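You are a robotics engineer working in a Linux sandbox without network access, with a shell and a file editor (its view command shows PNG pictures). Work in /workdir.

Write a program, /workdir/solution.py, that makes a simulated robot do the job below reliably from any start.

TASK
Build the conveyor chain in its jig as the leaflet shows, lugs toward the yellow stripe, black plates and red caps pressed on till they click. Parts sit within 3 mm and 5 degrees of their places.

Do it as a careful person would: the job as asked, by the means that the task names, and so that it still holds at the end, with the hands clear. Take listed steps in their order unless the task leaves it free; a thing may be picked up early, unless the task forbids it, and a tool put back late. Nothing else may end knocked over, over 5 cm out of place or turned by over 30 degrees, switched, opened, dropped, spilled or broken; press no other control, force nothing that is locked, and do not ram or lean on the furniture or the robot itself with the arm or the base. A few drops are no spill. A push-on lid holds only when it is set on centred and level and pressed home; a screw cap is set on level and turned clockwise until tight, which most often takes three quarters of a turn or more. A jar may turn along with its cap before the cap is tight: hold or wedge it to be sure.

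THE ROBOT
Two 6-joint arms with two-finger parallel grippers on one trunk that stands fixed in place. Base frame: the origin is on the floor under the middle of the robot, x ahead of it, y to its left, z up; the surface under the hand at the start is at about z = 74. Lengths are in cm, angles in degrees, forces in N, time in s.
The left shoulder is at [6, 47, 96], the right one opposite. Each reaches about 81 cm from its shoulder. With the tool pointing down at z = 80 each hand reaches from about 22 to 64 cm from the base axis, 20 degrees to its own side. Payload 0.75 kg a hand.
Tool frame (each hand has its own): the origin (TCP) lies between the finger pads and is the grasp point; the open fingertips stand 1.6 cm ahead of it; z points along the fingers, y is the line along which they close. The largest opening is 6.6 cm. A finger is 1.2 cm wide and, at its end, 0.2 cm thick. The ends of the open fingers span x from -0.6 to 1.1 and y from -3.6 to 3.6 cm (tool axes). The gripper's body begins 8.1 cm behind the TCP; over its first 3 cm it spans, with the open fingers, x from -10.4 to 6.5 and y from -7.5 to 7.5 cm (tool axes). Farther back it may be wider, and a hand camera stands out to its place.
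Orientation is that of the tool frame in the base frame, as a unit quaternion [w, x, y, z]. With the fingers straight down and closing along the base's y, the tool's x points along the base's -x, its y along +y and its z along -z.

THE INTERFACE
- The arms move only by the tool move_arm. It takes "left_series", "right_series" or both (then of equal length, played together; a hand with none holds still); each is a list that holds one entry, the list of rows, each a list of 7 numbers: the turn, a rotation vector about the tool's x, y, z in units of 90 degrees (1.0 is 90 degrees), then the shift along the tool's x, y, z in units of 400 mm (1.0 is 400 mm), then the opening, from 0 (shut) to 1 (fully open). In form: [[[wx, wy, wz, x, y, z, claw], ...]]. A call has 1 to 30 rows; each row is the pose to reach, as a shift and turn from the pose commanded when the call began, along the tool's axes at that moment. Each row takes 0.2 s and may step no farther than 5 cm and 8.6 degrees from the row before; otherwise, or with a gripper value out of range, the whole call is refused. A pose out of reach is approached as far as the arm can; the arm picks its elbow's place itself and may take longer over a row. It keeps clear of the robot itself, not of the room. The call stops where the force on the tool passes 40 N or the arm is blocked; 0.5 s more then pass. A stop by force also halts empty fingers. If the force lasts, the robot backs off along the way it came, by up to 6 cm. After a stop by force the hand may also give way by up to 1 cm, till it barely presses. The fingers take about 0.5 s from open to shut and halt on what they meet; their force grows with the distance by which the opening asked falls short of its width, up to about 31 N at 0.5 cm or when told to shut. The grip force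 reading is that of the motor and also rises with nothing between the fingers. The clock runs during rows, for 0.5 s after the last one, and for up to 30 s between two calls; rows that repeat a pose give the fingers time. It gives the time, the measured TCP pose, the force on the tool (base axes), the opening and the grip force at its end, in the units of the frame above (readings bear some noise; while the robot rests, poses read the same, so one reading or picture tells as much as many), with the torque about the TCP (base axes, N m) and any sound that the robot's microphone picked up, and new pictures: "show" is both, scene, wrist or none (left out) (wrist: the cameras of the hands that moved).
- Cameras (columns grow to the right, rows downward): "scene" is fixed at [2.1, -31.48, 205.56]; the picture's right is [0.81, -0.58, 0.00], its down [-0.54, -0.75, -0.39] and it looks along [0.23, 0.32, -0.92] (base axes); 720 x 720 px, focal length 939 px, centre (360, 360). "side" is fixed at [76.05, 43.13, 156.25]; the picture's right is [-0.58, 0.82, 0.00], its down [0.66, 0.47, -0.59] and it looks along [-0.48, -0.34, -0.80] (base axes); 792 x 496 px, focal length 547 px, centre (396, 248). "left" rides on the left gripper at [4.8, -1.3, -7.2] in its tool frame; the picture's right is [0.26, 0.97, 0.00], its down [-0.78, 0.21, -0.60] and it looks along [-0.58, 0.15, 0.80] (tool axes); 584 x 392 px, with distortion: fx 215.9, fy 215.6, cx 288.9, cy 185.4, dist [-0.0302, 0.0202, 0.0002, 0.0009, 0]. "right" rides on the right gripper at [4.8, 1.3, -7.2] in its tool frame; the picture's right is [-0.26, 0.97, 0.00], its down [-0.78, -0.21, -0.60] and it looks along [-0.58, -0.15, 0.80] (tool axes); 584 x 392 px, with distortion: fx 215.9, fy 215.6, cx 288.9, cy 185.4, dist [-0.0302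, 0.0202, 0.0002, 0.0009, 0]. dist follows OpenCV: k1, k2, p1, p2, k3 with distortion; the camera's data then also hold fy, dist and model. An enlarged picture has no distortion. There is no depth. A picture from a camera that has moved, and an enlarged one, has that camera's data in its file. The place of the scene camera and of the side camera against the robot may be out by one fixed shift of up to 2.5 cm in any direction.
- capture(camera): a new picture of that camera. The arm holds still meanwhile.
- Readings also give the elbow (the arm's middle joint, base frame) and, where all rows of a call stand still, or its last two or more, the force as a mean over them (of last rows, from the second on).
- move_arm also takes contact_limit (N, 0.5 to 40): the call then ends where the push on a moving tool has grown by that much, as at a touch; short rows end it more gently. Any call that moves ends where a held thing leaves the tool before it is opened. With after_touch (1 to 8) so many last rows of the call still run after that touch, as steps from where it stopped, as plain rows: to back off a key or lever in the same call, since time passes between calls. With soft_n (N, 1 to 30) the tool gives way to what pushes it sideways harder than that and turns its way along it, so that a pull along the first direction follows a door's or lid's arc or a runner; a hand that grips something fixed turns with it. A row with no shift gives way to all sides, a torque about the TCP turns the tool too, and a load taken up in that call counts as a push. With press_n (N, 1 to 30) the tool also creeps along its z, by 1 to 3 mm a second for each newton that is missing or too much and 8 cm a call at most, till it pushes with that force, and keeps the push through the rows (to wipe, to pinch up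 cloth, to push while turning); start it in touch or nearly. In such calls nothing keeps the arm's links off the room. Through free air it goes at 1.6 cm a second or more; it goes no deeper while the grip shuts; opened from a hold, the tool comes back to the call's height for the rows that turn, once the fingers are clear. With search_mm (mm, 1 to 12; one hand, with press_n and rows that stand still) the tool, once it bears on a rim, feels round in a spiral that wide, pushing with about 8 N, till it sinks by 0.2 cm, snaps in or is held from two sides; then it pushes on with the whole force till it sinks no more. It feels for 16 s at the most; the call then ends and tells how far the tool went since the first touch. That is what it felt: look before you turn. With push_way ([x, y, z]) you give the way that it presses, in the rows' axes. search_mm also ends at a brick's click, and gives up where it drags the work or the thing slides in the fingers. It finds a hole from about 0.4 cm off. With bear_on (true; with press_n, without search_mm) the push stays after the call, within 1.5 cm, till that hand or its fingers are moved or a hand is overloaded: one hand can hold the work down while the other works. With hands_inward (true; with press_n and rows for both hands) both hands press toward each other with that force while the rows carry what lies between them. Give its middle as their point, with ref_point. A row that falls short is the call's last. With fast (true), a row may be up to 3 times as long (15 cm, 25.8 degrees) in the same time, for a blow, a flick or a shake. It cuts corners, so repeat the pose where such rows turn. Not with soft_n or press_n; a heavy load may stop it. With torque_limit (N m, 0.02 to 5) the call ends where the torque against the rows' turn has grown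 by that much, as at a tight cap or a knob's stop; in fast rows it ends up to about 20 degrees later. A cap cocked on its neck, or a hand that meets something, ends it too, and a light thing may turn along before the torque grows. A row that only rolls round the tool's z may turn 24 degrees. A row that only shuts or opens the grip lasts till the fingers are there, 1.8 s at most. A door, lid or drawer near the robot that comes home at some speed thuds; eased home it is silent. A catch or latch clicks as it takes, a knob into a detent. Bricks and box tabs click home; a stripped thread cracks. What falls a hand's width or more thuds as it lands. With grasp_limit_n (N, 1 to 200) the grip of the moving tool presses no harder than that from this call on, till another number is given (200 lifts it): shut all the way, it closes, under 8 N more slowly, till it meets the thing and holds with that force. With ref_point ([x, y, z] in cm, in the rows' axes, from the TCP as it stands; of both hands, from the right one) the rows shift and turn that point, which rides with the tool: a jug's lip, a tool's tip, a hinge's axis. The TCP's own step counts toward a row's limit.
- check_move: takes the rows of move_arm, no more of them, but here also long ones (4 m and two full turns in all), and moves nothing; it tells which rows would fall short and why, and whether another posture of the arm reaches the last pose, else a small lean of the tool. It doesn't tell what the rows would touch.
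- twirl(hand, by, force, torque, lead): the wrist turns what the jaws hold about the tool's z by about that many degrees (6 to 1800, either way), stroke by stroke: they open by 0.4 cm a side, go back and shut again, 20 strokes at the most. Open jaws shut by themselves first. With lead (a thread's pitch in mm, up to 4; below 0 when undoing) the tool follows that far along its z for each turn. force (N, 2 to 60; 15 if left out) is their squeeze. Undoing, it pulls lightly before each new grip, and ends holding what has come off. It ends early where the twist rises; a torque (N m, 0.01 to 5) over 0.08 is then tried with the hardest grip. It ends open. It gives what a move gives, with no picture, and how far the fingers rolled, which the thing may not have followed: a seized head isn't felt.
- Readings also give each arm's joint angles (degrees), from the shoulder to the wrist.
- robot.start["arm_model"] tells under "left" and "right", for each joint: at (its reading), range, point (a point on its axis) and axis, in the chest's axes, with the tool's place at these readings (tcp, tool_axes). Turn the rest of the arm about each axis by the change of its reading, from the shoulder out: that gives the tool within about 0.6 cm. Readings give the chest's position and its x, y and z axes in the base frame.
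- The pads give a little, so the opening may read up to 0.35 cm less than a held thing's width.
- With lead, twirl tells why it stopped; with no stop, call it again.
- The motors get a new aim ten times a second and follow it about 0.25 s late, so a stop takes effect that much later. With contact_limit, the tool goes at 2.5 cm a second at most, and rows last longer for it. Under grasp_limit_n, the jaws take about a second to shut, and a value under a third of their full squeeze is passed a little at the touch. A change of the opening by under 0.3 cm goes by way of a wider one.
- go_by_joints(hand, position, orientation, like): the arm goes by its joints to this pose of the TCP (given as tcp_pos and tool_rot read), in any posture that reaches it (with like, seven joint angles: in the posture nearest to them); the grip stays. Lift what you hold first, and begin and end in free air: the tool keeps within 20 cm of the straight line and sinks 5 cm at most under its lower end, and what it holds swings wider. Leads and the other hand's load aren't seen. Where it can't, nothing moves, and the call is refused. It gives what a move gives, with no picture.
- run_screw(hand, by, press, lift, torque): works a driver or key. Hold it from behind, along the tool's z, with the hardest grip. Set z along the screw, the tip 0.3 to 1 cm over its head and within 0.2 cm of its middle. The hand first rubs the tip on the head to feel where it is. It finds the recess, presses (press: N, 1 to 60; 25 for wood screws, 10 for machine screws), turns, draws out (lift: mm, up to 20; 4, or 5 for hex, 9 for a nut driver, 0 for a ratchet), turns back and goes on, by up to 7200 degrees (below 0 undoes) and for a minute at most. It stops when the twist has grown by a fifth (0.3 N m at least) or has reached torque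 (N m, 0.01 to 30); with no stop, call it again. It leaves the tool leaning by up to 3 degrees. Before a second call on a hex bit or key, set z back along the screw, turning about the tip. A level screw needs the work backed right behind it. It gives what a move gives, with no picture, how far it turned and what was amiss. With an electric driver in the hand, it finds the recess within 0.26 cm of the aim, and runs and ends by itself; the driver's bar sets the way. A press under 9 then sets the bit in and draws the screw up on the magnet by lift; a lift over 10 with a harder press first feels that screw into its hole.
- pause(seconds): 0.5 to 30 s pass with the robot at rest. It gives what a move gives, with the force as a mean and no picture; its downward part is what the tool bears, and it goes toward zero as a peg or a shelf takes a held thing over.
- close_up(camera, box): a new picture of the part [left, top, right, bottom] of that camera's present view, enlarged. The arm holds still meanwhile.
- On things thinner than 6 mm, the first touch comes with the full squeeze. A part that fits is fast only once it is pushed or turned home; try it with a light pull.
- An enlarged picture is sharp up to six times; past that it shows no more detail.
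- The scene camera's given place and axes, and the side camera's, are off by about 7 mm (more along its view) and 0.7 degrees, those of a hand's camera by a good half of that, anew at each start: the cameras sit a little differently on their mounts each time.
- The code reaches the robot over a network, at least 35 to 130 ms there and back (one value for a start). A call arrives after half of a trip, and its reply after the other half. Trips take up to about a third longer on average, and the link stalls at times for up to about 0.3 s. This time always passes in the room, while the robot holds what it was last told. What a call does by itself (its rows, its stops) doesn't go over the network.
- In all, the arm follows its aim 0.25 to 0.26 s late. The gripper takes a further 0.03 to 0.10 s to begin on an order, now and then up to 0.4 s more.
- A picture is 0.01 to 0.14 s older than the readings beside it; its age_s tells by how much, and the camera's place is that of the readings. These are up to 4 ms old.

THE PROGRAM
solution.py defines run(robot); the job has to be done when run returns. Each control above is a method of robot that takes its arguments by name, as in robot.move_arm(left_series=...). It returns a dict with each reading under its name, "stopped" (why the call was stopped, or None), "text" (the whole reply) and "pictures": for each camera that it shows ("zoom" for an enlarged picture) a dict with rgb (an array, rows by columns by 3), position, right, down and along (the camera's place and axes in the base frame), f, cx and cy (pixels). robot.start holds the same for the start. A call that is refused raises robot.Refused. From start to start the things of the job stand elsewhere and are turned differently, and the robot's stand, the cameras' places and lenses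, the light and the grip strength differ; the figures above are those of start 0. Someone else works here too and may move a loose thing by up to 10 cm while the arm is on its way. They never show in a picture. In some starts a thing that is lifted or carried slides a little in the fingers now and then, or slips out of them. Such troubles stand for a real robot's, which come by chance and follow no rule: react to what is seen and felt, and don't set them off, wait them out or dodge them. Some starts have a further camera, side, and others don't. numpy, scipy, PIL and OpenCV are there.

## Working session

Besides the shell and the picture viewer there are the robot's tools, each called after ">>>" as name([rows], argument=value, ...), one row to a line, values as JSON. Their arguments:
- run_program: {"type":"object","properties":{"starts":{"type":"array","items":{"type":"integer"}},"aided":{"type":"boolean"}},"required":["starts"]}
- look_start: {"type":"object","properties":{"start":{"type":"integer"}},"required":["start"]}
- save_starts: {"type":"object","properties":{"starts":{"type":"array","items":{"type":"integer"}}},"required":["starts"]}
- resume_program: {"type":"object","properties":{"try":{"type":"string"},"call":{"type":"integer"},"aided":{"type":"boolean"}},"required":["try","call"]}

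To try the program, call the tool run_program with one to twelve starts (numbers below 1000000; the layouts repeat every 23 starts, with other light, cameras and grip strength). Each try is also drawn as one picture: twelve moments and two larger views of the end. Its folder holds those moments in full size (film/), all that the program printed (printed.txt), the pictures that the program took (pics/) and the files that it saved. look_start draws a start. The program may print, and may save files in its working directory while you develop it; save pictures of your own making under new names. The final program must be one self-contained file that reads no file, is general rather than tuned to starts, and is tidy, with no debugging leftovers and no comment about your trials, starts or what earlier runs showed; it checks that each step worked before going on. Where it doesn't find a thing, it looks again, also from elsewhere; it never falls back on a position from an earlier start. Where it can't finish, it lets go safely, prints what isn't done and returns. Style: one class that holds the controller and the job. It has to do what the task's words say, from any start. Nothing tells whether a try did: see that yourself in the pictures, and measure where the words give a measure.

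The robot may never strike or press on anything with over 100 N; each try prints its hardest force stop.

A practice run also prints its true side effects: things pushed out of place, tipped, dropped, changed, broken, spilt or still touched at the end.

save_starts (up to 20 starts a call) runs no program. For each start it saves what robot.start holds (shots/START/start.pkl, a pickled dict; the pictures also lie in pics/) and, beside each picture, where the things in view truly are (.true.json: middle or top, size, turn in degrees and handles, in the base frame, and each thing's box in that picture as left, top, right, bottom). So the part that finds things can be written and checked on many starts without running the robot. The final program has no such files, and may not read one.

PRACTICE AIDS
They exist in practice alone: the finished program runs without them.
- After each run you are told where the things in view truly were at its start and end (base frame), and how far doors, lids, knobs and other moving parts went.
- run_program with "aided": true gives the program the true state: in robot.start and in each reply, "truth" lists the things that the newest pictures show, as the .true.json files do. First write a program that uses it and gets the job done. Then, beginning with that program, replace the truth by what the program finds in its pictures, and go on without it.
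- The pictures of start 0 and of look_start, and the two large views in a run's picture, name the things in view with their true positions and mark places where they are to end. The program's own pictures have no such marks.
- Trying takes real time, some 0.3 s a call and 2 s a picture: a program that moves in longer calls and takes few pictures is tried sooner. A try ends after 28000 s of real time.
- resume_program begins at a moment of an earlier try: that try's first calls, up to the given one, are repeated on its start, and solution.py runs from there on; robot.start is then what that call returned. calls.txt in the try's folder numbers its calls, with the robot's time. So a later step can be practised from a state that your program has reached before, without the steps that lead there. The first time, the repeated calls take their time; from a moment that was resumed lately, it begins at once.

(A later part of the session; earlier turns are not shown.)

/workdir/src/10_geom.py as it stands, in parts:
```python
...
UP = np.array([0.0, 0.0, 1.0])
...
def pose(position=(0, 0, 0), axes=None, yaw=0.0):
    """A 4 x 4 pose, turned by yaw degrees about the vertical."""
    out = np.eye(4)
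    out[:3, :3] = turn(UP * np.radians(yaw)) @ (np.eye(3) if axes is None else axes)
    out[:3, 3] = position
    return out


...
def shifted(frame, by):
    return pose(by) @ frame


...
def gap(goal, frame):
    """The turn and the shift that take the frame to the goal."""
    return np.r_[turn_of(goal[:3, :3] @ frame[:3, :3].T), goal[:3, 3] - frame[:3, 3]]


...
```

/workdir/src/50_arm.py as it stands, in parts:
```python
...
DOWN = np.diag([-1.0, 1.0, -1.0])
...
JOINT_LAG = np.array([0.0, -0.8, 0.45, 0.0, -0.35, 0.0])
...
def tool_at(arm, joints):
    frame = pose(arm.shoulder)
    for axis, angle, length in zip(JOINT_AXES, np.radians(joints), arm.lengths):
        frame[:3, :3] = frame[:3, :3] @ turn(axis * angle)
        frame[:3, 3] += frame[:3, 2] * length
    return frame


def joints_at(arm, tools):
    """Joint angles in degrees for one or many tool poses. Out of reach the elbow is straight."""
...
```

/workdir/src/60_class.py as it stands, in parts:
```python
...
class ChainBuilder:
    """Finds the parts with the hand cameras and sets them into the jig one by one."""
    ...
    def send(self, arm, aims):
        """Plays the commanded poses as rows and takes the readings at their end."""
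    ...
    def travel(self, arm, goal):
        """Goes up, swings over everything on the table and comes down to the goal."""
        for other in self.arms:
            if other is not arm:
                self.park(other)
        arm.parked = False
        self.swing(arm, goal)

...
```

```bash
cd /workdir && cat src/75_handle.py src/80_job.py tools/dev.py tools/lib.py tools/see.py tools/geo.py mk
```

```text
    # ------------------------------------------------------------ handling a part

    def pick(self, plan):
        """Takes the part, over which the hand stands."""
        arm, part, grasp = plan.arm, plan.part, plan.grasp
        tool = plan.turn @ grasp.tool
        top = min(part.kind.height - grasp.tool[2, 3] + FINGERTIP, 3) + 0.5
        self.settle(arm, shifted(part.pose @ tool, UP * max(top, 1.2)), 0.2)
        if not self.sight(arm, part):
            raise RuntimeError(f"the {part.kind.name} was lost from sight")
        part.misses.append(part.pose @ tool)
        room = (arm.opening - grasp.width) / 2
        self.settle(arm, shifted(part.pose @ tool, UP * max(top, 1.2)), room / 3)
        self.settle(arm, shifted(part.pose @ tool, UP * 0.25 * grasp.flush), 0.09, 5)
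        if grasp.flush:
            self.move(arm, shifted(part.pose @ tool, -UP * 0.05), push=2)
        before = true_tool(arm)
        self.set_opening(arm, 0)
        if abs(arm.width + 0.15 - grasp.width) > 0.35 or arm.width < 0.03:
            self.set_opening(arm, grasp.width + plan.slack)
            raise RuntimeError(f"the fingers missed the {part.kind.name}")
        part.grip = inv(before) @ part.pose @ plan.turn
        part.grip[1, 3] = inv(grasp.tool)[1, 3]
        arm.held = part
        self.move(arm, shifted(before, UP * 2.5))
        self.watch_held(arm, self.look(arm, carry(true_tool(arm) @ part.grip, part.kind.corners), 1.5))

    def watch_held(self, arm, picture):
        """Measures how the held part sits in the fingers."""
        part, tool = arm.held, true_tool(arm)
        shape, guess = part.kind.shape, tool @ part.grip
        hiders, tips = solids_at(fingers_shape(arm.width), tool), carry(tool, UP)
        doubt = spread(2 if part.kind.radius > 2 else 1, 0.12)
        found = fit(shape, guess, [picture], doubt, 10, hiders, tips)
        for swing in (0, -10, 10, -20, 20, -35, 35):
            if found.score < 0.6:
                start = nudged(guess, np.r_[tool[:3, 1] * np.radians(swing), 0, 0, 0], tips)
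                start = fit(shape, slide(shape, start, picture, 40, hiders), [picture], doubt * 9, 20, hiders).pose
                found = max(found, fit(shape, start, [picture], doubt, 8, hiders), key=lambda one: one.score)
        if found.score < 0.4:
            raise RuntimeError(f"the {part.kind.name} was not made out in the fingers")
        part.grip = inv(tool) @ found.pose

    def let_go(self, arm, slack=0.9):
        part, arm.held = arm.held, None
        part.pose = true_tool(arm) @ part.grip
        self.set_opening(arm, arm.width + slack)

    def set_down(self, arm, goal):
        """Stands the held part on the table."""
        part = arm.held
        self.travel(arm, shifted(goal @ inv(part.grip), UP * 2.5))
        self.watch_held(arm, self.look(arm, carry(true_tool(arm) @ part.grip, part.kind.corners), 1.5))
        self.settle(arm, shifted(goal @ inv(part.grip), UP * 0.6), 0.25, 3)
        self.move(arm, shifted(goal @ inv(part.grip), -UP * 0.15), push=2)
        self.let_go(arm, 1.4)
        part.pose, part.misses = goal, []

    def watch_seat(self, arm, seat, height):
        """Looks at a seat, and at the part held over it; measures the axes of the joints there."""
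        home = self.jig @ self.seat_pose(seat)
        points = carry(home, seat.kind.corners)
        picture = self.look(arm, [points, points + UP * (height - seat.kind.level)], 5.5 - 0.9 * seat.kind.radius)
        if arm.held:
            self.watch_held(arm, picture)
        if not self.locate(arm, picture):
            if not self.look_at_jig(arm):
                raise RuntimeError("the jig was not made out")
            picture.camera = true_tool(arm) @ arm.eye
        for joint in seat.joints:
            shape = self.assembly()
            shape.edges, shape.rods = (rows[(norm(rows[:, :2] - self.axes[joint], axis=1) < 0.76) & (rows[:, 2] > 1)]
                                       for rows in (shape.edges, shape.rods))
            found = fit(shape, self.jig, [picture], spread(0.001, [0.04, 0.04, 0.001]), 6, self.in_hand(arm))
            if found.score > 0.45 and found.count > 12:
                middle = np.array([(joint - 2.5) * PITCH, 0])
                seen = self.axes[joint] + (inv(self.jig) @ found.pose)[:2, 3]
                self.axes[joint] = np.clip(seen, middle - 0.2, middle + 0.2)
        return picture

    def line_up(self, arm, seat, turned, height):
        """Brings the held part to a height right over its seat, and gives the hand's pose for that."""
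        for _ in range(4):
            goal = shifted(self.jig @ self.seat_pose(seat) @ turned, UP * (height - seat.kind.level))
            self.settle(arm, goal @ inv(arm.held.grip))
            self.watch_seat(arm, seat, height)
            goal = shifted(self.jig @ self.seat_pose(seat) @ turned, UP * (height - seat.kind.level))
            if norm(gap(goal, true_tool(arm) @ arm.held.grip) * [2, 2, 2, 1, 1, 0.4]) < 0.1:
                break
        return goal @ inv(arm.held.grip)

    def height_of(self, seat, frame):
        """How high over the jig's top the higher end of a part is."""
        ends = ENDS if len(seat.joints) > 1 else [0]
        return carry(inv(self.jig) @ frame, [(x, 0, 0) for x in ends])[:, 2].max()

    def insert(self, arm, seat, turned):
        """Lowers the held part into its seat and lets go."""
        part, kind = arm.held, seat.kind
        over = kind.entries[0] + 2
        goal = shifted(self.jig @ self.seat_pose(seat) @ turned, UP * (over - kind.level))
        self.travel(arm, goal @ inv(part.grip))
        self.look_at_jig(arm)
        self.watch_seat(arm, seat, over)
        for entry in kind.entries:
            for attempt in range(8):
                goal = self.line_up(arm, seat, turned, entry + 0.25)
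                self.move(arm, shifted(goal, -UP * 0.65), push=2)
                self.watch_seat(arm, seat, entry)
                height = self.height_of(seat, true_tool(arm) @ part.grip)
                dbg('ENTRY', kind.name, seat.joints, entry, attempt, 'h=%.2f' % height, fg(gap(inv(self.jig) @ true_tool(arm) @ part.grip, self.seat_pose(seat) @ turned)), 'clicks', self.clicks)
                if height < entry - 0.2:
                    break
            else:
                raise RuntimeError(f"the {kind.name} did not go on")
        goal = shifted(true_tool(arm), UP * (kind.level - height))
        for push in (5, 12, 20, 28) if kind.clicks else (4,):
            self.move(arm, goal, 0.7, push)
            self.watch_seat(arm, seat, kind.level)
            dbg('PUSH', push, 'h=%.2f' % self.height_of(seat, true_tool(arm) @ part.grip), 'clicks', self.clicks)
            if self.clicks:
                break
        self.clicks = 0
        self.move(arm, true_tool(arm))
        self.let_go(arm)
        self.move(arm, shifted(true_tool(arm), UP * 3.5))
        self.loose = [thing for thing in self.loose if thing is not part]
        self.built.append(seat)
        picture = self.watch_seat(arm, seat, kind.level)
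        found = fit(kind.shape, self.jig @ self.seat_pose(seat), [picture], spread(2, 0.3), 10, self.in_hand(arm))
        dbg('SEATED', kind.name, seat.joints, '%.2f' % found.score, fmt(inv(self.jig) @ found.pose), (self.axes - np.c_[(np.arange(6) - 2.5) * PITCH, np.zeros(6)])[seat.joints].ravel())

    # ------------------------------------------------------------ the job

    def approach(self, seat):
        """Chooses a part for a seat and brings a hand over it; gives the plan once the part was seen there."""
        parts = [thing for thing in self.loose if thing.kind is seat.kind]
        if not parts:
            raise RuntimeError(f"no {seat.kind.name} was found")
        plan = min((self.plan(part, seat) for part in parts), key=lambda one: one.cost - 0.03 * one.part.pose[1, 3])
        dbg('PLAN', seat.kind.name, seat.joints, plan.arm.side, 'cost %.1f' % plan.cost, fmt(plan.part.pose), 'tool', fmt(plan.part.pose @ plan.turn @ plan.grasp.tool @ pose(axes=DOWN)), 'w', plan.grasp.width, plan.slack, plan.seats, fmt(plan.goal))
        self.set_opening(plan.arm, plan.grasp.width + plan.slack)
        self.travel(plan.arm, shifted(plan.part.pose @ plan.turn @ plan.grasp.tool, UP * 6))
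        if not self.sight(plan.arm, plan.part):
            raise RuntimeError(f"the {seat.kind.name} is gone")
        return plan

    def work(self):
        for arm in self.arms[::-1]:
            self.calibrate(arm)
            if not self.leaflet:
                self.find_leaflet(arm)
            self.survey(arm)
        for thing in self.loose: dbg('FOUND', thing.kind.name, fmt(thing.pose))
        print([sum(t.kind is k for t in self.loose) for k in KINDS])
        for seat in SEATS:
            for attempt in range(4):
                try:
                    plan = self.approach(seat)
                    self.pick(plan)
                    if plan.seats:
                        self.insert(plan.arm, seat, plan.goal_turn)
                        break
                    self.set_down(plan.arm, plan.goal @ plan.goal_turn)
                except RuntimeError as error:
                    print(STATE['n'], error)
                    if any(arm.held for arm in self.arms): return
            else:
                return


def run(robot):
    ChainBuilder(robot).work()


# ======== development hooks (not part of the final program)
import pickle, time, traceback, sys, copy
np.set_printoptions(suppress=True, linewidth=200, precision=2)
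LOG = []; TXT = open('log.txt', 'w'); STATE = dict(n=0, t=0, t0=time.time())
def dbg(*a): print('[%d]' % STATE['n'], *a, file=TXT, flush=True)
def fmt(T): return '(%.2f %.2f %.2f y%.1f t%.1f)' % (*T[:3, 3], yaw_of(T), tilt_of(T))
def fg(g): return '<%.1f %.1f %.1f | %.2f %.2f %.2f>' % (*np.degrees(g[:3]), *g[3:])
def who(k=2):
    f = sys._getframe(k); out = []
    while f and len(out) < 5:
        if f.f_code.co_name not in ('send', 'drive', 'follow', 'snap', 'look', 'call', 'w', '_snap', '_send'): out.append(f.f_code.co_name)
        f = f.f_back
    return '<'.join(out[:3])
class Spy:
    def __init__(s, r): s.r = r; s.start = r.start; s.Refused = r.Refused
    def __getattr__(s, name):
        def call(**k):
            STATE['n'] += 1
            r = getattr(s.r, name)(**k); STATE['last'] = r; STATE['t'] = r.get('time_s', STATE['t'])
            if name == 'move_arm':
                odd = {a: b for a, b in r.items() if a not in s.start and 'mean force' not in a and 'allow a turn' not in a and a != 'truth'}
                if odd or r['stopped']: dbg('REPLY', r['stopped'], odd)
            return r
        return call
_fit = fit
def fit(shape, guess, pictures, doubt, reach=8, hiders=(), *a, **k):
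    f = _fit(shape, guess, pictures, doubt, reach, hiders, *a, **k); n = getattr(pictures[0], 'n', -1)
    name = next((q.name for q in globals().get('KINDS', []) if q.shape is shape), 'jig' if len(shape.edges) > 600 else 'other')
    LOG.append(dict(what='fit', n=n, name=name, guess=guess, pose=f.pose, score=f.score, count=f.count, camera=pictures[0].camera.copy(), who=who()))
    v = visible_edges(shape, f.pose, pictures[0], hiders)
    if len(v.index): o, w = edges_near(pictures[0], v, 3); LOG[-1]['dots'] = (v.pixels.astype(np.float32), (w * np.exp(-.5 * (o / 1.1) ** 2)).max(1).astype(np.float16))
    dbg('  fit', name, who(), 's=%.2f n=%d' % (f.score, f.count), fmt(f.pose), fg(gap(f.pose, guess)))
    return f
__snap, __send = ChainBuilder.snap, ChainBuilder.send
def _snap(self, arm, box):
    p = __snap(self, arm, box); p.n = STATE['n']
    LOG.append(dict(what='pic', n=p.n, side=arm.side, camera=p.camera.copy(), f=p.f, centre=p.centre, joints=arm.joints, width=arm.width, eye=arm.eye, jig=self.jig, who=who(), errors=arm.errors.copy(), truth=STATE['last'].get('truth')))
    return p
def _send(self, arm, aims, **k):
    q0 = arm.joints
    try: return __send(self, arm, aims, **k)
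    finally:
        r = STATE['last']; c = joints_at(arm, aims[-1])
        LOG.append(dict(what='move', n=STATE['n'], side=arm.side, q0=q0, q=arm.joints, c=c, rows=len(aims), lag=arm.lag.copy(), who=who(), tool=true_tool(arm), F=r.get(arm.side + '_wrist_force'), t=STATE['t']))
        dbg(arm.side[0], who(), len(aims), fmt(true_tool(arm) @ pose(axes=DOWN)), 'lag', (c - arm.joints).round(1), 'F', r.get(arm.side + '_wrist_force'), 'w', arm.width)
ChainBuilder.snap, ChainBuilder.send = _snap, _send
def run(robot):
    job = ChainBuilder(Spy(robot))
    try: job.work()
    except Exception: print(traceback.format_exc()[-900:])
    finally:
        pickle.dump(LOG, open('log.pkl', 'wb')); print('calls', STATE['n'], 'sim %.0f real %.0f cpu %.0f' % (STATE['t'], time.time() - STATE['t0'], time.process_time()))
import pickle,glob,sys,time,json,os
for f in sorted(glob.glob('/workdir/src/*.py')): exec(compile(open(f).read(),f,'exec')) if not os.path.basename(f)[0] in '6789' else None
exec(''.join(open(f).read() for f in sorted(glob.glob('/workdir/src/[6-9]*.py'))))
sys.path.insert(0,'/workdir/tools')
from mont import mont
np.set_printoptions(suppress=True,linewidth=200,precision=2)
def fmt(T): return '(%.2f %.2f %.2f y%.1f t%.1f)' % (*T[:3, 3], yaw_of(T), tilt_of(T))
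def fg(g): return '<%.1f %.1f %.1f | %.2f %.2f %.2f>' % (*np.degrees(g[:3]), *g[3:])
class Run:
    def __init__(s,name):
        s.dir=glob.glob('/workdir/runs/'+name.replace(':','_start')+('' if ':' in name else '*'))[0];s.log=pickle.load(open(s.dir+'/log.pkl','rb'))
        F=sorted(glob.glob(s.dir+'/pics/*zoom.png'),key=lambda f:int(f.split('/')[-1].split('_')[0]));P=[l for l in s.log if l['what']=='pic']
        if len(F)!=len(P): print('pics',len(F),'logged',len(P))
        s.pics={l['n']:dict(l,file=f) for l,f in zip(P,F)}
        for l in P:
            f=s.dir+'/p%d.jpg'%l['n']
            if os.path.exists(f): s.pics[l['n']]=dict(l,file=f)
    def pic(s,n):
        l=s.pics[n];p=new_picture(dict(rgb=cv2.imread(l['file'])[...,::-1],f=l['f'],cx=l['centre'][0]+.5,cy=l['centre'][1]+.5),l['camera']);p.l=l;p.n=n;p.tool=l['camera']@inv(l['eye']);return p
    def fits(s,n): return [l for l in s.log if l['what']=='fit' and l['n']==n]
def draw(p,items,hiders=(),s=1.5,im=None):
    if im is None: im=cv2.resize(np.clip(p.rgb,0,255).astype(np.uint8)[...,::-1],None,fx=s,fy=s,interpolation=cv2.INTER_CUBIC)
    for sh,T in items:
        v=visible_edges(sh,T,p,hiders)
        if not len(v.index): continue
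        o,w=edges_near(p,v,3);h=(w*np.exp(-.5*(o/1.1)**2)).max(1)
        for u,k in zip(v.pixels,h): cv2.circle(im,tuple(int(round(x*16)) for x in (u+.5)*s-.5),16,(0,255,255) if k>.4 else (255,0,255),-1,cv2.LINE_AA,4)
    return im
def label(im,t,at=(4,22),c=(0,255,255),k=.7): cv2.putText(im,t,tuple(map(int,at)),0,k,(0,0,0),4);cv2.putText(im,t,tuple(map(int,at)),0,k,c,1,cv2.LINE_AA);return im
# see.py run cols width n n n-m ...  (prefix r: raw)
exec(open('/workdir/tools/lib.py').read())
if os.path.exists('/workdir/tmp/a.jpg'): os.remove('/workdir/tmp/a.jpg')
R=Run(sys.argv[1]);ims=[]
for a in sys.argv[4:]:
    if ':' in a: R=Run(a);continue
    raw=a[0]=='r';a=a.lstrip('r').split('-')
    for n in range(int(a[0]),int(a[-1])+1):
        if n not in R.pics: continue
        p=R.pic(n);im=draw(p,[])
        if not raw:
            for l in R.fits(n):
                if 'dots' in l:
                    for u,k in zip(*l['dots']): cv2.circle(im,tuple(int(round(x*16)) for x in (u+.5)*1.5-.5),16,(0,255,255) if k>.4 else (255,0,255),-1,cv2.LINE_AA,4)
        ims.append(label(im,'%d %s'%(n,p.l['who'].split('<')[0])))
mont(ims,'/workdir/tmp/a.jpg',int(sys.argv[2]),int(sys.argv[3]))
import pickle,glob,sys
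for f in ('00_head','10_geom','20_shape','40_fit'): exec(open('/workdir/src/%s.py'%f).read())
sys.path.insert(0,'/workdir/tools')
from mont import mont
np.set_printoptions(suppress=True,linewidth=200,precision=3)
def load(run):
    LL=pickle.load(open(run+'/log.pkl','rb'));F=sorted(glob.glob(run+'/pics/*zoom.png'),key=lambda f:int(f.split('/')[-1].split('_')[0]));out=[];r=None
    for l in LL:
        if 'r' in l: r=l['r'];cmd=l
        elif 'pic' in l:
            s=dict(l['pic']);s['rgb']=cv2.imread(F[len(out)])[...,::-1];p=new_picture(s,camera_of(s));p.r=r;p.side=l['side'];p.tag=l['tag'];p.cmd=cmd;p.truth=l.get('truth')
            q=r[p.side+'_tool_rot'];p.tool=pose(r[p.side+'_tcp_pos'],Rotation.from_quat([*q[1:],q[0]]).as_matrix());p.w=r[p.side+'_grip_width'];out.append(p)
    return out
def draw(p,items,hiders=(),s=2):
    im=cv2.resize(np.clip(p.rgb,0,255).astype(np.uint8)[...,::-1],None,fx=s,fy=s,interpolation=cv2.INTER_CUBIC)
    for sh,T in items:
        v=visible_edges(sh,T,p,hiders)
        if not len(v.index): continue
        o,w=edges_near(p,v,3);h=(w*np.exp(-.5*(o/1.1)**2)).max(1)
        for u,k in zip(v.pixels,h): cv2.circle(im,tuple(int(round(x*16)) for x in (u+.5)*s-.5),20,(0,255,255) if k>.4 else (255,0,255),-1,cv2.LINE_AA,4)
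    return im
def calib(build,par,free,pics,Ts,doubt,hid=None,its=(10,8,6,4,3,3,2,2),sig=0.3):
    par=dict(par);p0=dict(par);Ts=list(Ts);G=list(Ts);n=len(free)
    for width in its:
        H=np.zeros((n+6*len(pics),)*2);g=np.zeros(len(H));sc=[]
        for i,(p,T) in enumerate(zip(pics,Ts)):
            if i==0 or build.__code__.co_argcount>1:
                a=(p,) if build.__code__.co_argcount>1 else ()
                sh=build(SimpleNamespace(**par),*a);shs=[build(SimpleNamespace(**{**par,k:par[k]+1e-5}),*a) for k in free]
            v=visible_edges(sh,T,p,hid[i] if hid else ());o,w=edges_near(p,v,max(width,3));eye=carry(inv(T),p.camera[:3,3])
            Jp=np.array([((project(p,carry(T,all_edges(s2,eye)[0][v.index]))-v.pixels)*v.normals).sum(1)/1e-5 for s2 in shs]).T
            Jm=np.c_[Jp,edge_rates(p,v,T[:3,3])];vt=w**2*np.exp(-.5*(o/(width/2.2))**2);vt/=vt.sum(1,keepdims=True)+.15
            ix=np.r_[np.arange(n),n+6*i+np.arange(6)];H[np.ix_(ix,ix)]+=Jm.T@(Jm*vt.sum(1)[:,None]);g[ix]+=Jm.T@(vt*o).sum(1)
            H[ix[n:],ix[n:]]+=1/doubt**2;g[ix[n:]]-=gap(T,G[i])/doubt**2
            sc.append((w*np.exp(-.5*(o/1.1)**2)).max(1).mean())
        H[range(n),range(n)]+=1/sig**2;g[:n]-=np.array([par[k]-p0[k] for k in free])/sig**2
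        d=np.linalg.solve(H,g)
        for k,x in zip(free,d): par[k]+=x
        Ts=[nudged(T,d[n+6*i:n+6*i+6],T[:3,3]) for i,T in enumerate(Ts)]
    sd=np.sqrt(np.diag(inv(H)))
    print(' '.join('%s=%.3f(%.3f)'%(k,par[k],s) for k,s in zip(free,sd)),'score',np.round(sc,2))
    return par,Ts
#!/bin/sh
cd /workdir; cat src/*.py tools/dev.py $1 > solution.py
```

View /workdir/start0/pics/000_scene.png

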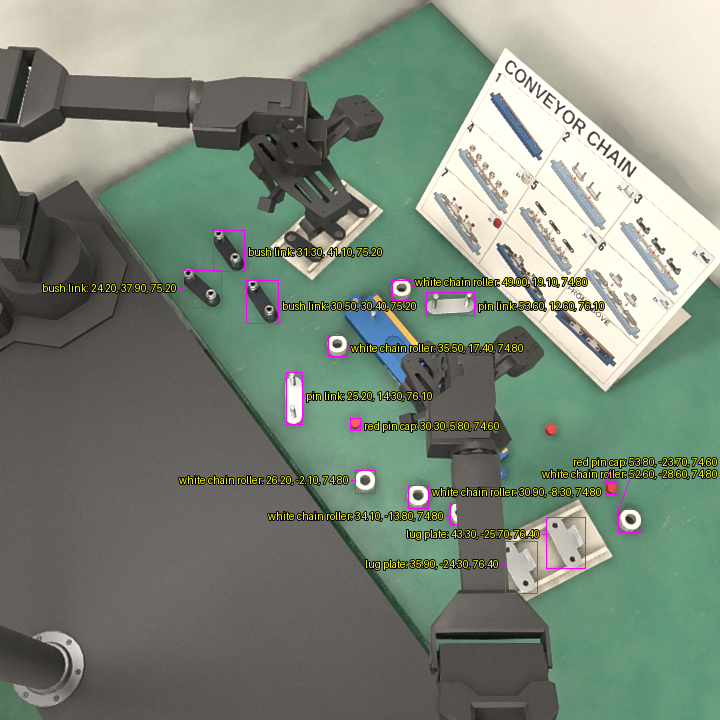

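```bash
cd /workdir && ls runs && ls runs/010*/ && grep -v "  fit" runs/010*/log.txt | sed -n '/PLAN/,$p' | cut -c1-190 | head -70
```

```text
002_start0
003_start0
004_start0
005_start23
005_start46
005_start69
006_start13
007_start0
007_start1
007_start2
007_start3
007_start4
007_start5
007_start6
007_start7
007_start8
007_start9
008_start1
009_start9
010_start0
calls.txt
film
film.png
log.pkl
log.txt
pics
printed.txt
solution.py
[94] PLAN pin link [1, 2] left cost 0.6 (26.12 12.43 74.00 y54.9 t0.0) tool (26.20 12.38 77.05 y-35.1 t8.0) w 5.86 1.4 True (43.08 7.75 75.60 y-90.9 t0.0)
[95] l swing<travel<approach 10 (26.26 12.54 83.24 y-34.9 t7.8) lag [ 0.   0.5  0.4 -0.5 -0.5  0.5] F [0.1, -0.9, 3.3] w 6.58
[97] l move<settle<pick 2 (26.32 12.43 80.45 y-35.0 t7.8) lag [-0.   0.4  0.4 -0.7 -0.6  0.7] F [1.0, -1.1, 3.2] w 6.58
[98] l move<settle<pick 1 (26.42 12.30 80.36 y-35.0 t7.3) lag [-0.   0.4  0.1 -0.7  0.1  0.7] F [1.5, -1.6, 1.4] w 6.58
[99] l move<settle<pick 1 (26.28 12.32 80.29 y-35.5 t7.5) lag [-0.   0.5 -0.1 -0.6  0.3  0.3] F [-1.8, 2.2, 1.5] w 6.58
[101] l move<settle<pick 2 (26.18 12.49 77.28 y-35.4 t8.5) lag [-0.   0.4  0.3 -0.8 -0.8  0.3] F [-0.8, 2.4, 1.5] w 6.58
[102] l move<settle<pick 1 (26.22 12.44 77.21 y-35.3 t8.3) lag [-0.1 -0.   0.3 -0.7 -0.4  0.3] F [-1.2, 0.8, 0.6] w 6.58
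[103] l move<settle<pick 1 (26.27 12.26 77.19 y-35.4 t7.9) lag [-0.2 -0.4  0.3 -0.5 -0.1 -0. ] F [1.9, -1.7, 0.1] w 6.58
[104] l set_opening<pick<work 1 (26.27 12.26 77.19 y-35.3 t8.0) lag [-0.1 -0.4  0.3 -0.6 -0.2  0.2] F [0.9, -1.4, 0.1] w 5.74
[105] l move<pick<work 2 (26.30 12.30 79.69 y-35.4 t7.6) lag [-0.  -1.2 -0.2 -0.5  0.3  0.2] F [0.6, -1.5, -4.2] w 5.74
[107] l swing<travel<insert 23 (42.91 7.77 81.05 y179.2 t7.3) lag [-0.1  0.4  0.3 -0.  -0.2  0.1] F [0.9, -1.4, 2.2] w 5.74
[110] l move<settle<line_up 1 (42.93 7.82 79.25 y179.1 t7.1) lag [ 0.   0.3  0.1 -0.4 -0.4  0.2] F [-0.8, 0.8, 1.1] w 5.74
[111] l move<settle<line_up 1 (42.93 7.79 79.24 y179.0 t7.1) lag [-0.1 -0.9  0.2 -0.1 -0.3 -0.2] F [2.8, -3.0, -1.9] w 5.74
[112] l move<settle<line_up 1 (42.93 7.79 79.23 y179.0 t7.1) lag [-0.1 -0.9  0.2  0.  -0.3 -0.3] F [2.6, -2.8, -2.7] w 5.74
[113] l move<settle<line_up 1 (42.94 7.79 79.24 y179.0 t7.1) lag [-0.2 -1.   0.2  0.1 -0.4 -0.4] F [0.0, 0.7, -1.3] w 5.74
[114] l move<settle<line_up 1 (42.95 7.78 79.27 y179.1 t7.2) lag [-0.2 -0.9  0.2  0.1 -0.4 -0.3] F [-0.7, 1.2, -2.6] w 5.74
[115] l move<settle<line_up 1 (42.95 7.77 79.27 y179.1 t7.2) lag [-0.1 -0.8  0.2  0.1 -0.4 -0.2] F [0.1, 0.7, -1.5] w 5.74
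[116] l move<settle<line_up 1 (43.02 7.84 79.31 y179.0 t7.4) lag [-0.1 -0.7  0.1 -0.2 -0.4 -0.2] F [0.3, 0.8, -1.4] w 5.74
[117] l move<settle<line_up 1 (43.04 7.81 79.32 y179.2 t7.6) lag [-0.1 -0.3 -0.  -0.6 -0.3  0.2] F [-2.2, 3.0, -1.0] w 5.74
[119] l move<settle<line_up 1 (43.02 7.87 79.21 y179.3 t7.6) lag [-0.   0.4 -0.5 -0.8  0.1  0.6] F [-3.3, 4.1, 2.4] w 5.74
[120] l move<settle<line_up 1 (42.89 7.80 79.23 y179.0 t7.3) lag [-0.   0.  -0.4 -0.5 -0.1  0.4] F [-3.7, 3.9, -1.1] w 5.74
[121] l move<settle<line_up 1 (42.95 7.72 79.32 y179.1 t7.3) lag [ 0.  -0.2 -0.3 -0.4 -0.2  0.4] F [-3.2, 4.4, 0.1] w 5.74
[123] l move<settle<line_up 1 (43.08 7.49 79.43 y179.1 t7.5) lag [ 0.1  0.3  0.1 -0.3 -0.1  0.3] F [-1.2, 2.2, 0.1] w 5.74
[124] l move<settle<line_up 1 (43.11 7.62 79.40 y178.9 t7.4) lag [-0.1 -1.   0.6 -0.  -0.3 -0.1] F [3.1, -3.2, -2.7] w 5.74
[125] l move<settle<line_up 1 (43.10 7.62 79.40 y179.0 t7.4) lag [-0.2 -1.2  0.7  0.  -0.4 -0.1] F [3.4, -3.7, -2.6] w 5.74
[126] l move<settle<line_up 1 (43.10 7.63 79.40 y179.0 t7.3) lag [-0.2 -1.2  0.8  0.1 -0.4 -0.2] F [3.8, -3.3, -2.6] w 5.74
[127] l move<settle<line_up 1 (42.95 7.81 79.22 y179.0 t7.2) lag [-0.2 -1.1  0.4  0.1 -0.3 -0.1] F [4.4, -5.0, -1.2] w 5.74
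[128] l move<settle<line_up 1 (42.95 7.81 79.21 y179.0 t7.2) lag [-0.2 -0.7  0.1  0.1 -0.3 -0.1] F [4.0, -3.0, -2.3] w 5.74
[129] l move<settle<line_up 1 (42.95 7.80 79.22 y179.0 t7.2) lag [-0.2 -0.8  0.1  0.2 -0.3 -0.1] F [-1.2, 1.6, -2.5] w 5.74
[130] l move<settle<line_up 1 (42.95 7.79 79.24 y179.0 t7.2) lag [-0.2 -0.8  0.1  0.2 -0.3 -0.1] F [-0.4, 0.9, -1.9] w 5.74
[132] l move<settle<line_up 1 (42.99 7.78 79.26 y179.0 t7.4) lag [-0.2  0.2 -0.1  0.  -0.1 -0.1] F [-2.9, 3.3, 0.0] w 5.74
[134] l move<insert<work 1 (43.14 7.75 79.12 y179.1 t7.7) lag [-0.1  0.8  0.4 -0.6 -0.7  0.4] F [-3.0, 3.7, 9.2] w 5.77
[135] ENTRY pin link [1, 2] 0 0 h=0.11 <-2.8 0.7 -0.1 | -0.15 -0.06 0.48> clicks 0
[136] l move<settle<line_up 2 (42.97 7.67 79.33 y178.8 t10.8) lag [-0.3 -1.5  0.5  0.2 -0.3 -0.5] F [4.7, -6.3, -3.1] w 5.74
[137] l move<settle<line_up 1 (42.96 7.76 79.30 y179.3 t11.2) lag [-0.1 -0.9  0.3 -0.3 -0.2  0.2] F [2.8, -4.3, -2.3] w 5.74
[139] l move<settle<line_up 1 (42.88 7.77 79.24 y179.3 t11.2) lag [ 0.1  0.3 -0.2 -0.5 -0.   0.5] F [-1.7, 0.4, 0.7] w 5.74
[140] l move<settle<line_up 1 (42.89 7.77 79.31 y179.3 t10.9) lag [ 0.1 -0.2  0.  -0.3 -0.4  0.4] F [-1.6, 3.7, -0.8] w 5.74
[142] l move<settle<line_up 1 (42.87 7.72 79.19 y179.2 t11.0) lag [ 0.2  0.2 -0.  -0.4 -0.2  0.4] F [-4.1, 3.8, 1.0] w 5.74
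[143] l move<settle<line_up 1 (42.89 7.83 79.22 y179.1 t10.7) lag [ 0.  -1.3  0.2 -0.1 -0.5  0.2] F [0.8, -0.9, -3.9] w 5.74
[144] l move<settle<line_up 1 (42.93 7.74 79.24 y179.2 t11.0) lag [-0.1 -1.1  0.3 -0.1 -0.5  0.1] F [2.3, -2.8, -2.2] w 5.74
[146] l move<settle<line_up 1 (42.94 7.70 79.25 y179.0 t11.0) lag [ 0.1  0.1  0.1 -0.2 -0.3  0.1] F [-3.1, 4.3, 0.4] w 5.74
[148] l move<insert<work 1 (43.06 7.68 79.10 y179.2 t11.3) lag [-0.   0.9  0.1 -0.3 -0.2 -0. ] F [-2.5, 3.6, 8.6] w 5.74
[149] ENTRY pin link [1, 2] 0 1 h=0.11 <-0.4 -0.6 -0.3 | -0.00 0.01 0.48> clicks 0
[150] l move<settle<line_up 1 (43.04 7.79 78.97 y179.0 t11.8) lag [-0.3 -1.1  0.2 -0.1 -0.1 -0.3] F [1.1, -0.2, -4.8] w 5.74
[151] l move<settle<line_up 1 (43.00 7.68 79.30 y179.1 t11.9) lag [-0.2 -1.8  0.6 -0.1 -0.3 -0.2] F [2.7, -4.2, -3.6] w 5.74
[152] l move<settle<line_up 1 (42.92 7.75 79.21 y179.1 t11.9) lag [-0.1 -1.3  0.4 -0.1 -0.1 -0.2] F [4.9, -6.0, -4.2] w 5.74
[154] l move<settle<line_up 1 (42.87 7.76 79.22 y179.1 t11.9) lag [ 0.1  0.1 -0.3 -0.4  0.2  0.1] F [-1.7, 1.7, 0.9] w 5.74
[155] l move<settle<line_up 1 (42.88 7.76 79.22 y179.1 t11.9) lag [ 0.   0.1 -0.4 -0.4  0.4  0. ] F [-2.6, 2.9, 0.2] w 5.74
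[157] l move<settle<line_up 1 (42.91 7.76 79.22 y179.2 t12.0) lag [ 0.2  0.2 -0.4 -0.8  0.4  0.5] F [-1.5, 2.1, 0.5] w 5.74
[159] l move<settle<line_up 1 (42.89 7.81 79.32 y179.6 t11.5) lag [ 0.1  0.2 -0.2 -0.4 -0.1  0.5] F [-3.5, 3.7, 0.2] w 5.74
[160] l move<settle<line_up 1 (42.94 7.79 79.33 y179.2 t11.6) lag [-0.1 -0.5  0.1 -0.3 -0.2  0.2] F [-0.9, -0.3, -1.4] w 5.74
[162] l move<insert<work 1 (43.04 7.76 78.85 y179.4 t11.6) lag [-0.   0.5  0.3 -0.7 -0.5  0.2] F [-0.7, 1.8, 2.9] w 5.74
[163] ENTRY pin link [1, 2] 0 2 h=-0.15 <0.2 0.1 0.1 | -0.11 0.05 0.25> clicks 0
[164] l move<settle<line_up 2 (43.11 7.71 79.38 y179.5 t11.7) lag [-0.2 -1.5  0.  -0.2  0.   0.1] F [3.7, -2.9, -4.0] w 5.74
[165] l move<settle<line_up 1 (42.90 7.75 79.28 y179.6 t11.6) lag [-0.1 -0.7  0.3 -0.3 -0.2  0.5] F [4.7, -4.3, -1.9] w 5.74
[167] l move<settle<line_up 1 (42.85 7.72 79.23 y178.8 t11.4) lag [ 0.1  0.1 -0.1 -0.2 -0.1 -0.2] F [-3.0, 3.3, 0.4] w 5.74
[168] l move<settle<line_up 1 (42.87 7.73 79.23 y179.1 t11.4) lag [-0.  -0.9  0.1  0.1 -0.2 -0.3] F [1.6, -1.6, -1.7] w 5.74
[169] l move<settle<line_up 1 (42.87 7.72 79.24 y179.1 t11.4) lag [-0.1 -1.   0.2  0.2 -0.3 -0.4] F [1.2, -1.5, -2.4] w 5.74
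[170] l move<settle<line_up 1 (42.99 7.84 79.27 y179.6 t11.6) lag [-0.1 -1.1  0.3 -0.1 -0.5  0.1] F [0.1, 0.7, -2.5] w 5.74
[171] l move<settle<line_up 1 (42.99 7.84 79.29 y179.3 t11.6) lag [-0.2 -1.1  0.4 -0.2 -0.6  0.1] F [2.8, -3.4, -2.9] w 5.74
[172] l move<settle<line_up 1 (43.00 7.82 79.30 y179.3 t11.7) lag [-0.2 -1.   0.5 -0.3 -0.6  0.1] F [2.7, -2.7, -2.2] w 5.74
[173] l move<settle<line_up 1 (43.00 7.82 79.29 y179.3 t11.7) lag [-0.2 -1.   0.5 -0.4 -0.7  0.2] F [2.4, -3.3, -2.7] w 5.74
[174] l move<settle<line_up 1 (42.97 7.79 79.30 y179.3 t11.6) lag [-0.2 -1.1  0.6 -0.5 -0.9  0.3] F [0.8, -1.0, -1.9] w 5.74
[176] l move<settle<line_up 1 (42.99 7.67 79.30 y179.3 t12.0) lag [ 0.1  0.1  0.1 -0.7 -0.3  0.5] F [-0.6, 1.7, 1.2] w 5.74
[177] l move<settle<line_up 1 (42.94 7.67 79.30 y179.3 t11.7) lag [ 0.  -0.4  0.3 -0.6 -0.5  0.4] F [0.2, 0.2, -1.1] w 5.74
[178] l move<settle<line_up 1 (42.94 7.64 79.31 y179.5 t11.7) lag [ 0.  -0.7  0.5 -0.4 -0.4  0.5] F [0.7, -1.0, -1.5] w 5.74
[179] l move<settle<line_up 1 (42.94 7.64 79.30 y179.3 t11.7) lag [ 0.1 -0.7  0.5 -0.3 -0.4  0.4] F [2.7, -3.9, -1.4] w 5.74
[180] l move<settle<line_up 1 (42.93 7.65 79.30 y179.3 t11.7) lag [ 0.1 -0.7  0.5 -0.2 -0.3  0.3] F [3.1, -4.3, -2.2] w 5.74
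[181] l move<settle<line_up 1 (42.93 7.66 79.27 y179.3 t11.7) lag [ 0.1 -0.6  0.5 -0.1 -0.3  0.3] F [2.9, -4.1, -0.1] w 5.74
[182] l move<settle<line_up 1 (42.98 7.70 79.28 y179.2 t11.8) lag [ 0.  -0.7  0.5 -0.3 -0.2  0.3] F [2.8, -2.5, -1.7] w 5.74
```

```bash
cd /workdir && ls shots | head -30; cat shots/0/pics/*scene*.true.json | head -c 2500; ls pics | head
```

```text
0
1
10
11
12
13
14
15
16
17
18
19
2
3
4
5
6
7
8
9
{"time_s": 0.0, "things": [{"name": "pin link", "centre": [53.6, 12.6, 76.1], "size": [7.5, 2.4, 4.1], "yaw": -33.0, "tilt": 0, "foot_top_z": [74.0, 78.1], "box": [426, 292, 474, 315]}, {"name": "lug plate", "centre": [35.9, -24.3, 76.4], "size": [7.5, 3.4, 2.0], "yaw": -100.0, "tilt": 0, "foot_top_z": [75.4, 77.4], "box": [505, 541, 537, 593]}, {"name": "pin link", "centre": [25.2, 14.3, 76.1], "size": [7.5, 2.4, 4.1], "yaw": 56.0, "tilt": 0, "foot_top_z": [74.0, 78.1], "box": [286, 372, 302, 424]}, {"name": "lug plate", "centre": [43.3, -25.7, 76.4], "size": [7.5, 3.4, 2.0], "yaw": -103.0, "tilt": 0, "foot_top_z": [75.4, 77.4], "box": [546, 517, 585, 568]}, {"name": "bush link", "centre": [31.3, 41.1, 75.2], "size": [7.5, 2.4, 2.4], "yaw": -93.0, "tilt": 0, "foot_top_z": [74.0, 76.4], "box": [213, 230, 244, 271]}, {"name": "bush link", "centre": [30.5, 30.4, 75.2], "size": [7.5, 2.4, 2.4], "yaw": -94.0, "tilt": 0, "foot_top_z": [74.0, 76.4], "box": [246, 280, 278, 323]}, {"name": "bush link", "centre": [24.2, 37.9, 75.2], "size": [7.5, 2.4, 2.4], "yaw": -80.0, "tilt": 0, "foot_top_z": [74.0, 76.4], "box": [183, 270, 221, 307]}, {"name": "white chain roller", "centre": [34.1, -13.8, 74.8], "size": [2.9, 2.9, 1.6], "yaw": -100.0, "tilt": 0, "foot_top_z": [74.0, 75.6], "box": [450, 503, 457, 524]}, {"name": "white chain roller", "centre": [49.0, 19.1,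 74.8], "size": [2.9, 2.9, 1.6], "yaw": -102.0, "tilt": 0, "foot_top_z": [74.0, 75.6], "box": [392, 280, 411, 300]}, {"name": "white chain roller", "centre": [30.9, -8.3, 74.8], "size": [2.9, 2.9, 1.6], "yaw": 50.0, "tilt": 0, "foot_top_z": [74.0, 75.6], "box": [408, 485, 428, 508]}, {"name": "white chain roller", "centre": [35.5, 17.4, 74.8], "size": [2.9, 2.9, 1.6], "yaw": 45.0, "tilt": 0, "foot_top_z": [74.0, 75.6], "box": [328, 335, 347, 356]}, {"name": "white chain roller", "centre": [52.6, -28.6, 74.8], "size": [2.9, 2.9, 1.6], "yaw": -93.0, "tilt": 0, "foot_top_z": [74.0, 75.6], "box": [618, 509, 641, 532]}, {"name": "white chain roller", "centre": [26.2, -2.1, 74.8], "size": [2.9, 2.9, 1.6], "yaw": 130.0, "tilt": 0, "foot_top_z": [74.0, 75.6], "box": [355, 470, 375, 493]}, {"name": "red pin cap", "centre": [30.3, 5.8, 74.6], "size": [1.5, 1.5, 1.2], "yaw": -44.0, "tilt": 0, "foot_top_z": [74.0, 75.2], "box": [350, 418, 360, 430]}, {"name": "red pin cap", "centre": [53.8, -23.7, 74.6], "size": [1.5, 1.5, 1.2], "yaw": -129.0, "tilt": 0, "foot_top_z": [74.0, 75.2], "box": [605, 482, 617, 494]}, {"name": "r
```

```bash
cd /workdir && for r in 007_start0 008_start1 009_start9; do echo == $r; sed -n '/^def run(robot):/,$p' runs/$r/solution.py | tail -n 32 | cut -c1-220 | sed -n '/pickle.dump/,$p'; done; ls tmp
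```

```text
== 007_start0
        pickle.dump(LOG, open('log.pkl', 'wb')); print('calls', STATE['n'], 'sim %.0f real %.0f cpu %.0f' % (STATE['t'], time.time() - STATE['t0'], time.process_time()))
== 008_start1
        pickle.dump(LOG, open('log.pkl', 'wb')); print('calls', STATE['n'], 'sim %.0f real %.0f cpu %.0f' % (STATE['t'], time.time() - STATE['t0'], time.process_time()))
== 009_start9
        pickle.dump(LOG, open('log.pkl', 'wb')); print('calls', STATE['n'], 'sim %.0f real %.0f cpu %.0f' % (STATE['t'], time.time() - STATE['t0'], time.process_time()))
a.jpg
a.png
b.jpg
c.jpg
c1.py
d1.py
g1.py
g2.py
g3.py
g4.py
g4b.py
g5.py
g6.py
g7.py
g8.py
job1.py
kin0.pkl
kin23.pkl
kin46.pkl
kin69.pkl
log.txt
t1.py
t2.py
```

```bash
cd /workdir && for r in 006_start13 008_start1 009_start9; do echo == $r; grep -n "def work" -A34 runs/$r/solution.py | cut -c1-200 | cut -d- -f2- | sed '/^def run/,$d'; done; tail -n 30 runs/006_start13/solution.py | cut -c1-200
```

```text
== 006_start13
== 008_start1
806:    def work(self):
        for arm in self.arms[::-1]:
            self.calibrate(arm)
            print(arm.side, np.degrees(arm.errors[:9]).round(2), arm.errors[9:15].round(2))
            for spot in ((33, 12), (57, 12), (57, 38), (36, 40)):
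                spot = (spot[0], spot[1] * arm.sign + 6)
                self.travel(arm, self.view_pose(arm, spot, 20, 0))
                self.look(arm, np.array([[-15, -15, 0], [-15, 15, 0], [15, 15, 0], [15, -15, 0]]) + (*spot, TABLE))


== 009_start9
861:    def work(self):
        for arm in self.arms[::-1]:
            self.calibrate(arm)
            self.fixed = solids_at(JIG, self.jig)
            print(arm.side, np.degrees(arm.errors[:6]).round(1), arm.errors[12:15].round(1))
            for spot in ((28, 12), (46, 12), (64, 12), (64, 36), (46, 36), (30, 36)):
                spot = (spot[0], spot[1] * arm.sign + 6)
                self.travel(arm, self.view_pose(arm, spot, 32, 0))
                area = np.array(spot) + [[-15, -18], [15, 18]]
                picture = self.look(arm, np.c_[oblong(*area.T.ravel()), [TABLE] * 4])
                LOG[-1]['area'] = area
        self.travel(arm, self.view_pose(arm, (64, 6), 32, -15))
        self.snap(arm, (0, 0, 584, 392))
        for p, y in (((28, 10, 90), 130), ((26, 30, 84), 130)):
            self.travel(arm, pose(p, DOWN, -y))
            self.snap(arm, (0, 0, 584, 392))
        for x in (24, 22, 21, 20, 19, 18):
          for yaw in (0, -90, -160):
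            step = inv(arm.aim) @ pose((x, 20, 76), DOWN, yaw)
            r = self.robot.check_move(left_series=[[np.r_[turn_of(step[:3, :3]) * 2 / np.pi, step[:3, 3] / 40, 1].tolist()]])
            dbg('CHECK', x, yaw, r['text'][:300])


        s.tcp=np.array(m['tcp'])+chest;s.R=Ro.from_matrix(np.array(m['tool_axes']).T).as_matrix()
    def fk(s,q,jac=False):
        R=np.eye(3);t=np.zeros(3);A=[];P=[]
        for a,p,d in zip(s.ax,s.pt,np.radians(q-s.at)):
            A.append(R@a);P.append(R@p+t)
            r=cv2.Rodrigues(a*d)[0];t=t+R@(p-r@p);R=R@r
        p=R@s.tcp+t
        if jac:
            A=np.array(A);return p,R@s.R,np.vstack([np.cross(A,p-np.array(P)).T,A.T])
        return p,R@s.R
    def ik(s,p,R,q):
        q=np.array(q,float)
        for i in range(8):
            a,B,Jm=s.fk(q,True)
            q+=np.degrees(np.linalg.solve(Jm,np.r_[p-a,Ro.from_matrix(R@B.T).as_rotvec()]))
        return q
def run(robot):
    a=Arm(robot,'left');R=Arm(robot,'right');t0=time.time()
    R.go([30,-40,100],down(0))
    K=Kin(robot.start['arm_model'][a.side],np.array(robot.start['chest position']))
    qq=lambda:np.array(a.last[a.side+'_joint angles'])[J]
    def goq(q,**k): a.go(*K.fk(q),**k);LOG[-1]['q']=q.copy()
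    a.go([40,6,90],down(-90));a.go([40,6,85],hold=2)
    q=K.ik(a.p,a.R,qq())
    for k in range(8): goq(q,tag='s')
    for n in(1,5):
      for j in(0,2,3,4):
        for d in [1]*9+[-1]*14+[1]*5:
            q[j]+=d*(.07 if j==0 else .13);goq(q,n=n,tag='s')
    save();print(time.time()-t0)
```

```bash
cd /workdir && cat > tmp/x1.py <<'EOF'

def work(self):
    arm = self.arms[0]
    goal = pose((42, 8, 84), DOWN, -90)
    self.travel(arm, goal)
    rng = np.random.default_rng(1)
    def q_of(T): return joints_at(arm, T) + JOINT_LAG
    def play(qs): self.send(arm, [tool_at(arm, q) for q in qs])
    up = lambda T, h: q_of(shifted(T, UP * h))
    S = np.array([1, 0, 0, 1, 1, 1.]); A = np.array([.8, 2.0, 1.5, 1.5, 1.5, 1.5])
    modes = dict(
        peck=lambda T: [up(T, 2.5), up(T, 2.5), up(T, 1.5), up(T, .5), up(T, 0)],
        slow=lambda T: [up(T, 2.5), up(T, 2.5)] + [up(T, h) for h in np.linspace(2.2, 0, 10)],
        runup=lambda T: [up(T, 2.5) + S * A * 1.5] * 2 + [up(T, 2.5 * k) + S * A * 1.5 * k for k in (.6, .3, .1, 0)],
        runslow=lambda T: [up(T, 2.5) + S * A * 1.5] * 2 + [up(T, 2.5 * k) + S * A * 1.5 * k for k in np.linspace(.95, 0, 10) ** 2],
        degauss=lambda T: [q_of(T) + A * k * (-1) ** i for i, k in enumerate(np.linspace(1.2, 0, 12))],
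        degauss2=lambda T: [q_of(T) + A * k * (-1) ** (i // 2) for i, k in enumerate(np.linspace(1.0, 0, 20))],
    )
    for name, f in modes.items():
        for amp in (0, .2):
            E = []; Q = []
            for k in range(7):
                T = shifted(goal, np.r_[rng.uniform(-amp, amp, 2), 0])
                play(f(T)); E.append(gap(tool_at(arm, arm.joints), T)[3:]); Q.append(q_of(T) - arm.joints)
            E, Q = np.array(E)[1:], np.array(Q)[1:]
            print(name, amp, 'sd', E.std(0), 'lag', Q.mean(0), Q.std(0))
ChainBuilder.work = work
EOF
./mk tmp/x1.py
```

```text
(no output)
```

>>> run_program(starts=[0])

```text
start 0: the program ran to its end; ended at 138 s after 59 calls; force stops 0; side effects: none; picture: runs/011_start0/film.png
truly, at the start (base frame, cm): pin link middle [53.6, 12.6, 76.1], turned -33.0 degrees; lug plate middle [35.9, -24.3, 76.4], turned -100.0 degrees; pin link middle [25.2, 14.3, 76.1], turned 56.0 degrees; lug plate middle [43.3, -25.7, 76.4], turned -103.0 degrees; bush link middle [31.3, 41.1, 75.2], turned -93.0 degrees; bush link middle [30.5, 30.4, 75.2], turned -94.0 degrees; bush link middle [24.2, 37.9, 75.2], turned -80.0 degrees; white chain roller middle [34.1, -13.8, 74.8], turned -100.0 degrees; white chain roller middle [49.0, 19.1, 74.8], turned -102.0 degrees; white chain roller middle [30.9, -8.3, 74.8], turned 50.0 degrees; white chain roller middle [35.5, 17.4, 74.8], turned 45.0 degrees; white chain roller middle [52.6, -28.6, 74.8], turned -93.0 degrees; white chain roller middle [26.2, -2.1, 74.8], turned 130.0 degrees; red pin cap middle [30.3, 5.8, 74.6], turned -44.0 degrees; red pin cap middle [53.8, -23.7, 74.6], turned -129.0 degrees; red pin cap middle [24.8, -36.3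, 74.6], turned -121.0 degrees
truly, at the end (base frame, cm): pin link middle [53.6, 12.6, 76.1], turned -33.0 degrees; lug plate middle [35.9, -24.3, 76.4], turned -100.0 degrees; pin link middle [25.2, 14.3, 76.1], turned 56.0 degrees; lug plate middle [43.3, -25.7, 76.4], turned -103.0 degrees; bush link middle [31.3, 41.1, 75.2], turned -93.0 degrees; bush link middle [30.5, 30.4, 75.2], turned -94.0 degrees; bush link middle [24.2, 37.9, 75.2], turned -80.0 degrees; white chain roller middle [34.1, -13.8, 74.8], turned -100.0 degrees; white chain roller middle [49.0, 19.1, 74.8], turned -102.0 degrees; white chain roller middle [30.9, -8.3, 74.8], turned 50.0 degrees; white chain roller middle [35.5, 17.4, 74.8], turned 45.0 degrees; white chain roller middle [52.6, -28.6, 74.8], turned -93.0 degrees; white chain roller middle [26.2, -2.1, 74.8], turned 130.0 degrees; red pin cap middle [30.3, 5.8, 74.6], turned -44.0 degrees; red pin cap middle [53.8, -23.7, 74.6], turned -129.0 degrees; red pin cap middle [24.8, -36.3, 74.6], turned -121.0 degrees
peck 0 sd [0.02 0.02 0.04] lag [ 0.08 -0.07  0.99 -0.22 -0.64 -0.01] [0.03 0.04 0.13 0.06 0.11 0.05]
peck 0.2 sd [0.1  0.07 0.09] lag [ 0.02 -0.03  0.99 -0.2  -0.67 -0.04] [0.13 0.11 0.15 0.06 0.12 0.16]
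slow 0 sd [0.01 0.01 0.03] lag [-0.05  0.08  0.93 -0.16 -0.66 -0.08] [0.01 0.04 0.05 0.   0.07 0.01]
slow 0.2 sd [0.07 0.08 0.12] lag [-0.05  0.01  0.91 -0.14 -0.66 -0.14] [0.1  0.09 0.16 0.04 0.11 0.12]
runup 0 sd [0.02 0.02 0.03] lag [-0.18  0.06  0.94 -0.46 -0.74  0.03] [0.04 0.06 0.11 0.06 0.13 0.18]
runup 0.2 sd [0.04 0.02 0.03] lag [-0.21  0.11  0.76 -0.48 -0.56 -0.07] [0.04 0.07 0.16 0.06 0.15 0.17]
runslow 0 sd [0.02 0.03 0.06] lag [-0.17  0.07  0.8  -0.48 -0.67 -0.14] [0.04 0.03 0.14 0.09 0.18 0.06]
runslow 0.2 sd [0.03 0.04 0.03] lag [-0.2   0.11  0.7  -0.4  -0.54 -0.16] [0.04 0.03 0.07 0.1  0.06 0.22]
 play(f(T)); E.append(gap(tool_at(arm, arm.joints), T)[3:]); Q.append(q_of(T) - arm.joints)
    ~~~~^^^^^^
  File "solution.py", line 1275, in play
    def play(qs): self.send(arm, [tool_at(arm, q) for q in qs])
                  ~~~~~~~~~^^^^^^^^^^^^^^^^^^^^^^^^^^^^^^^^^^^^
  File "solution.py", line 1256, in _send
    try: return __send(self, arm, aims, **k)
                ~~~~~~^^^^^^^^^^^^^^^^^^^^^^
  File "solution.py", line 733, in send
    reply = self.robot.move_arm(**{arm.side + "_series": [rows]})
  File "solution.py", line 1234, in call
    r = getattr(s.r, name)(**k); STATE['last'] = r; STATE['t'] = r.get('time_s', STATE['t'])
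           ~~~~~~~~~~~~^^
Refused: row 2 steps farther than a row can; nothing moved

calls 59 sim 138 real 106 cpu 1
```

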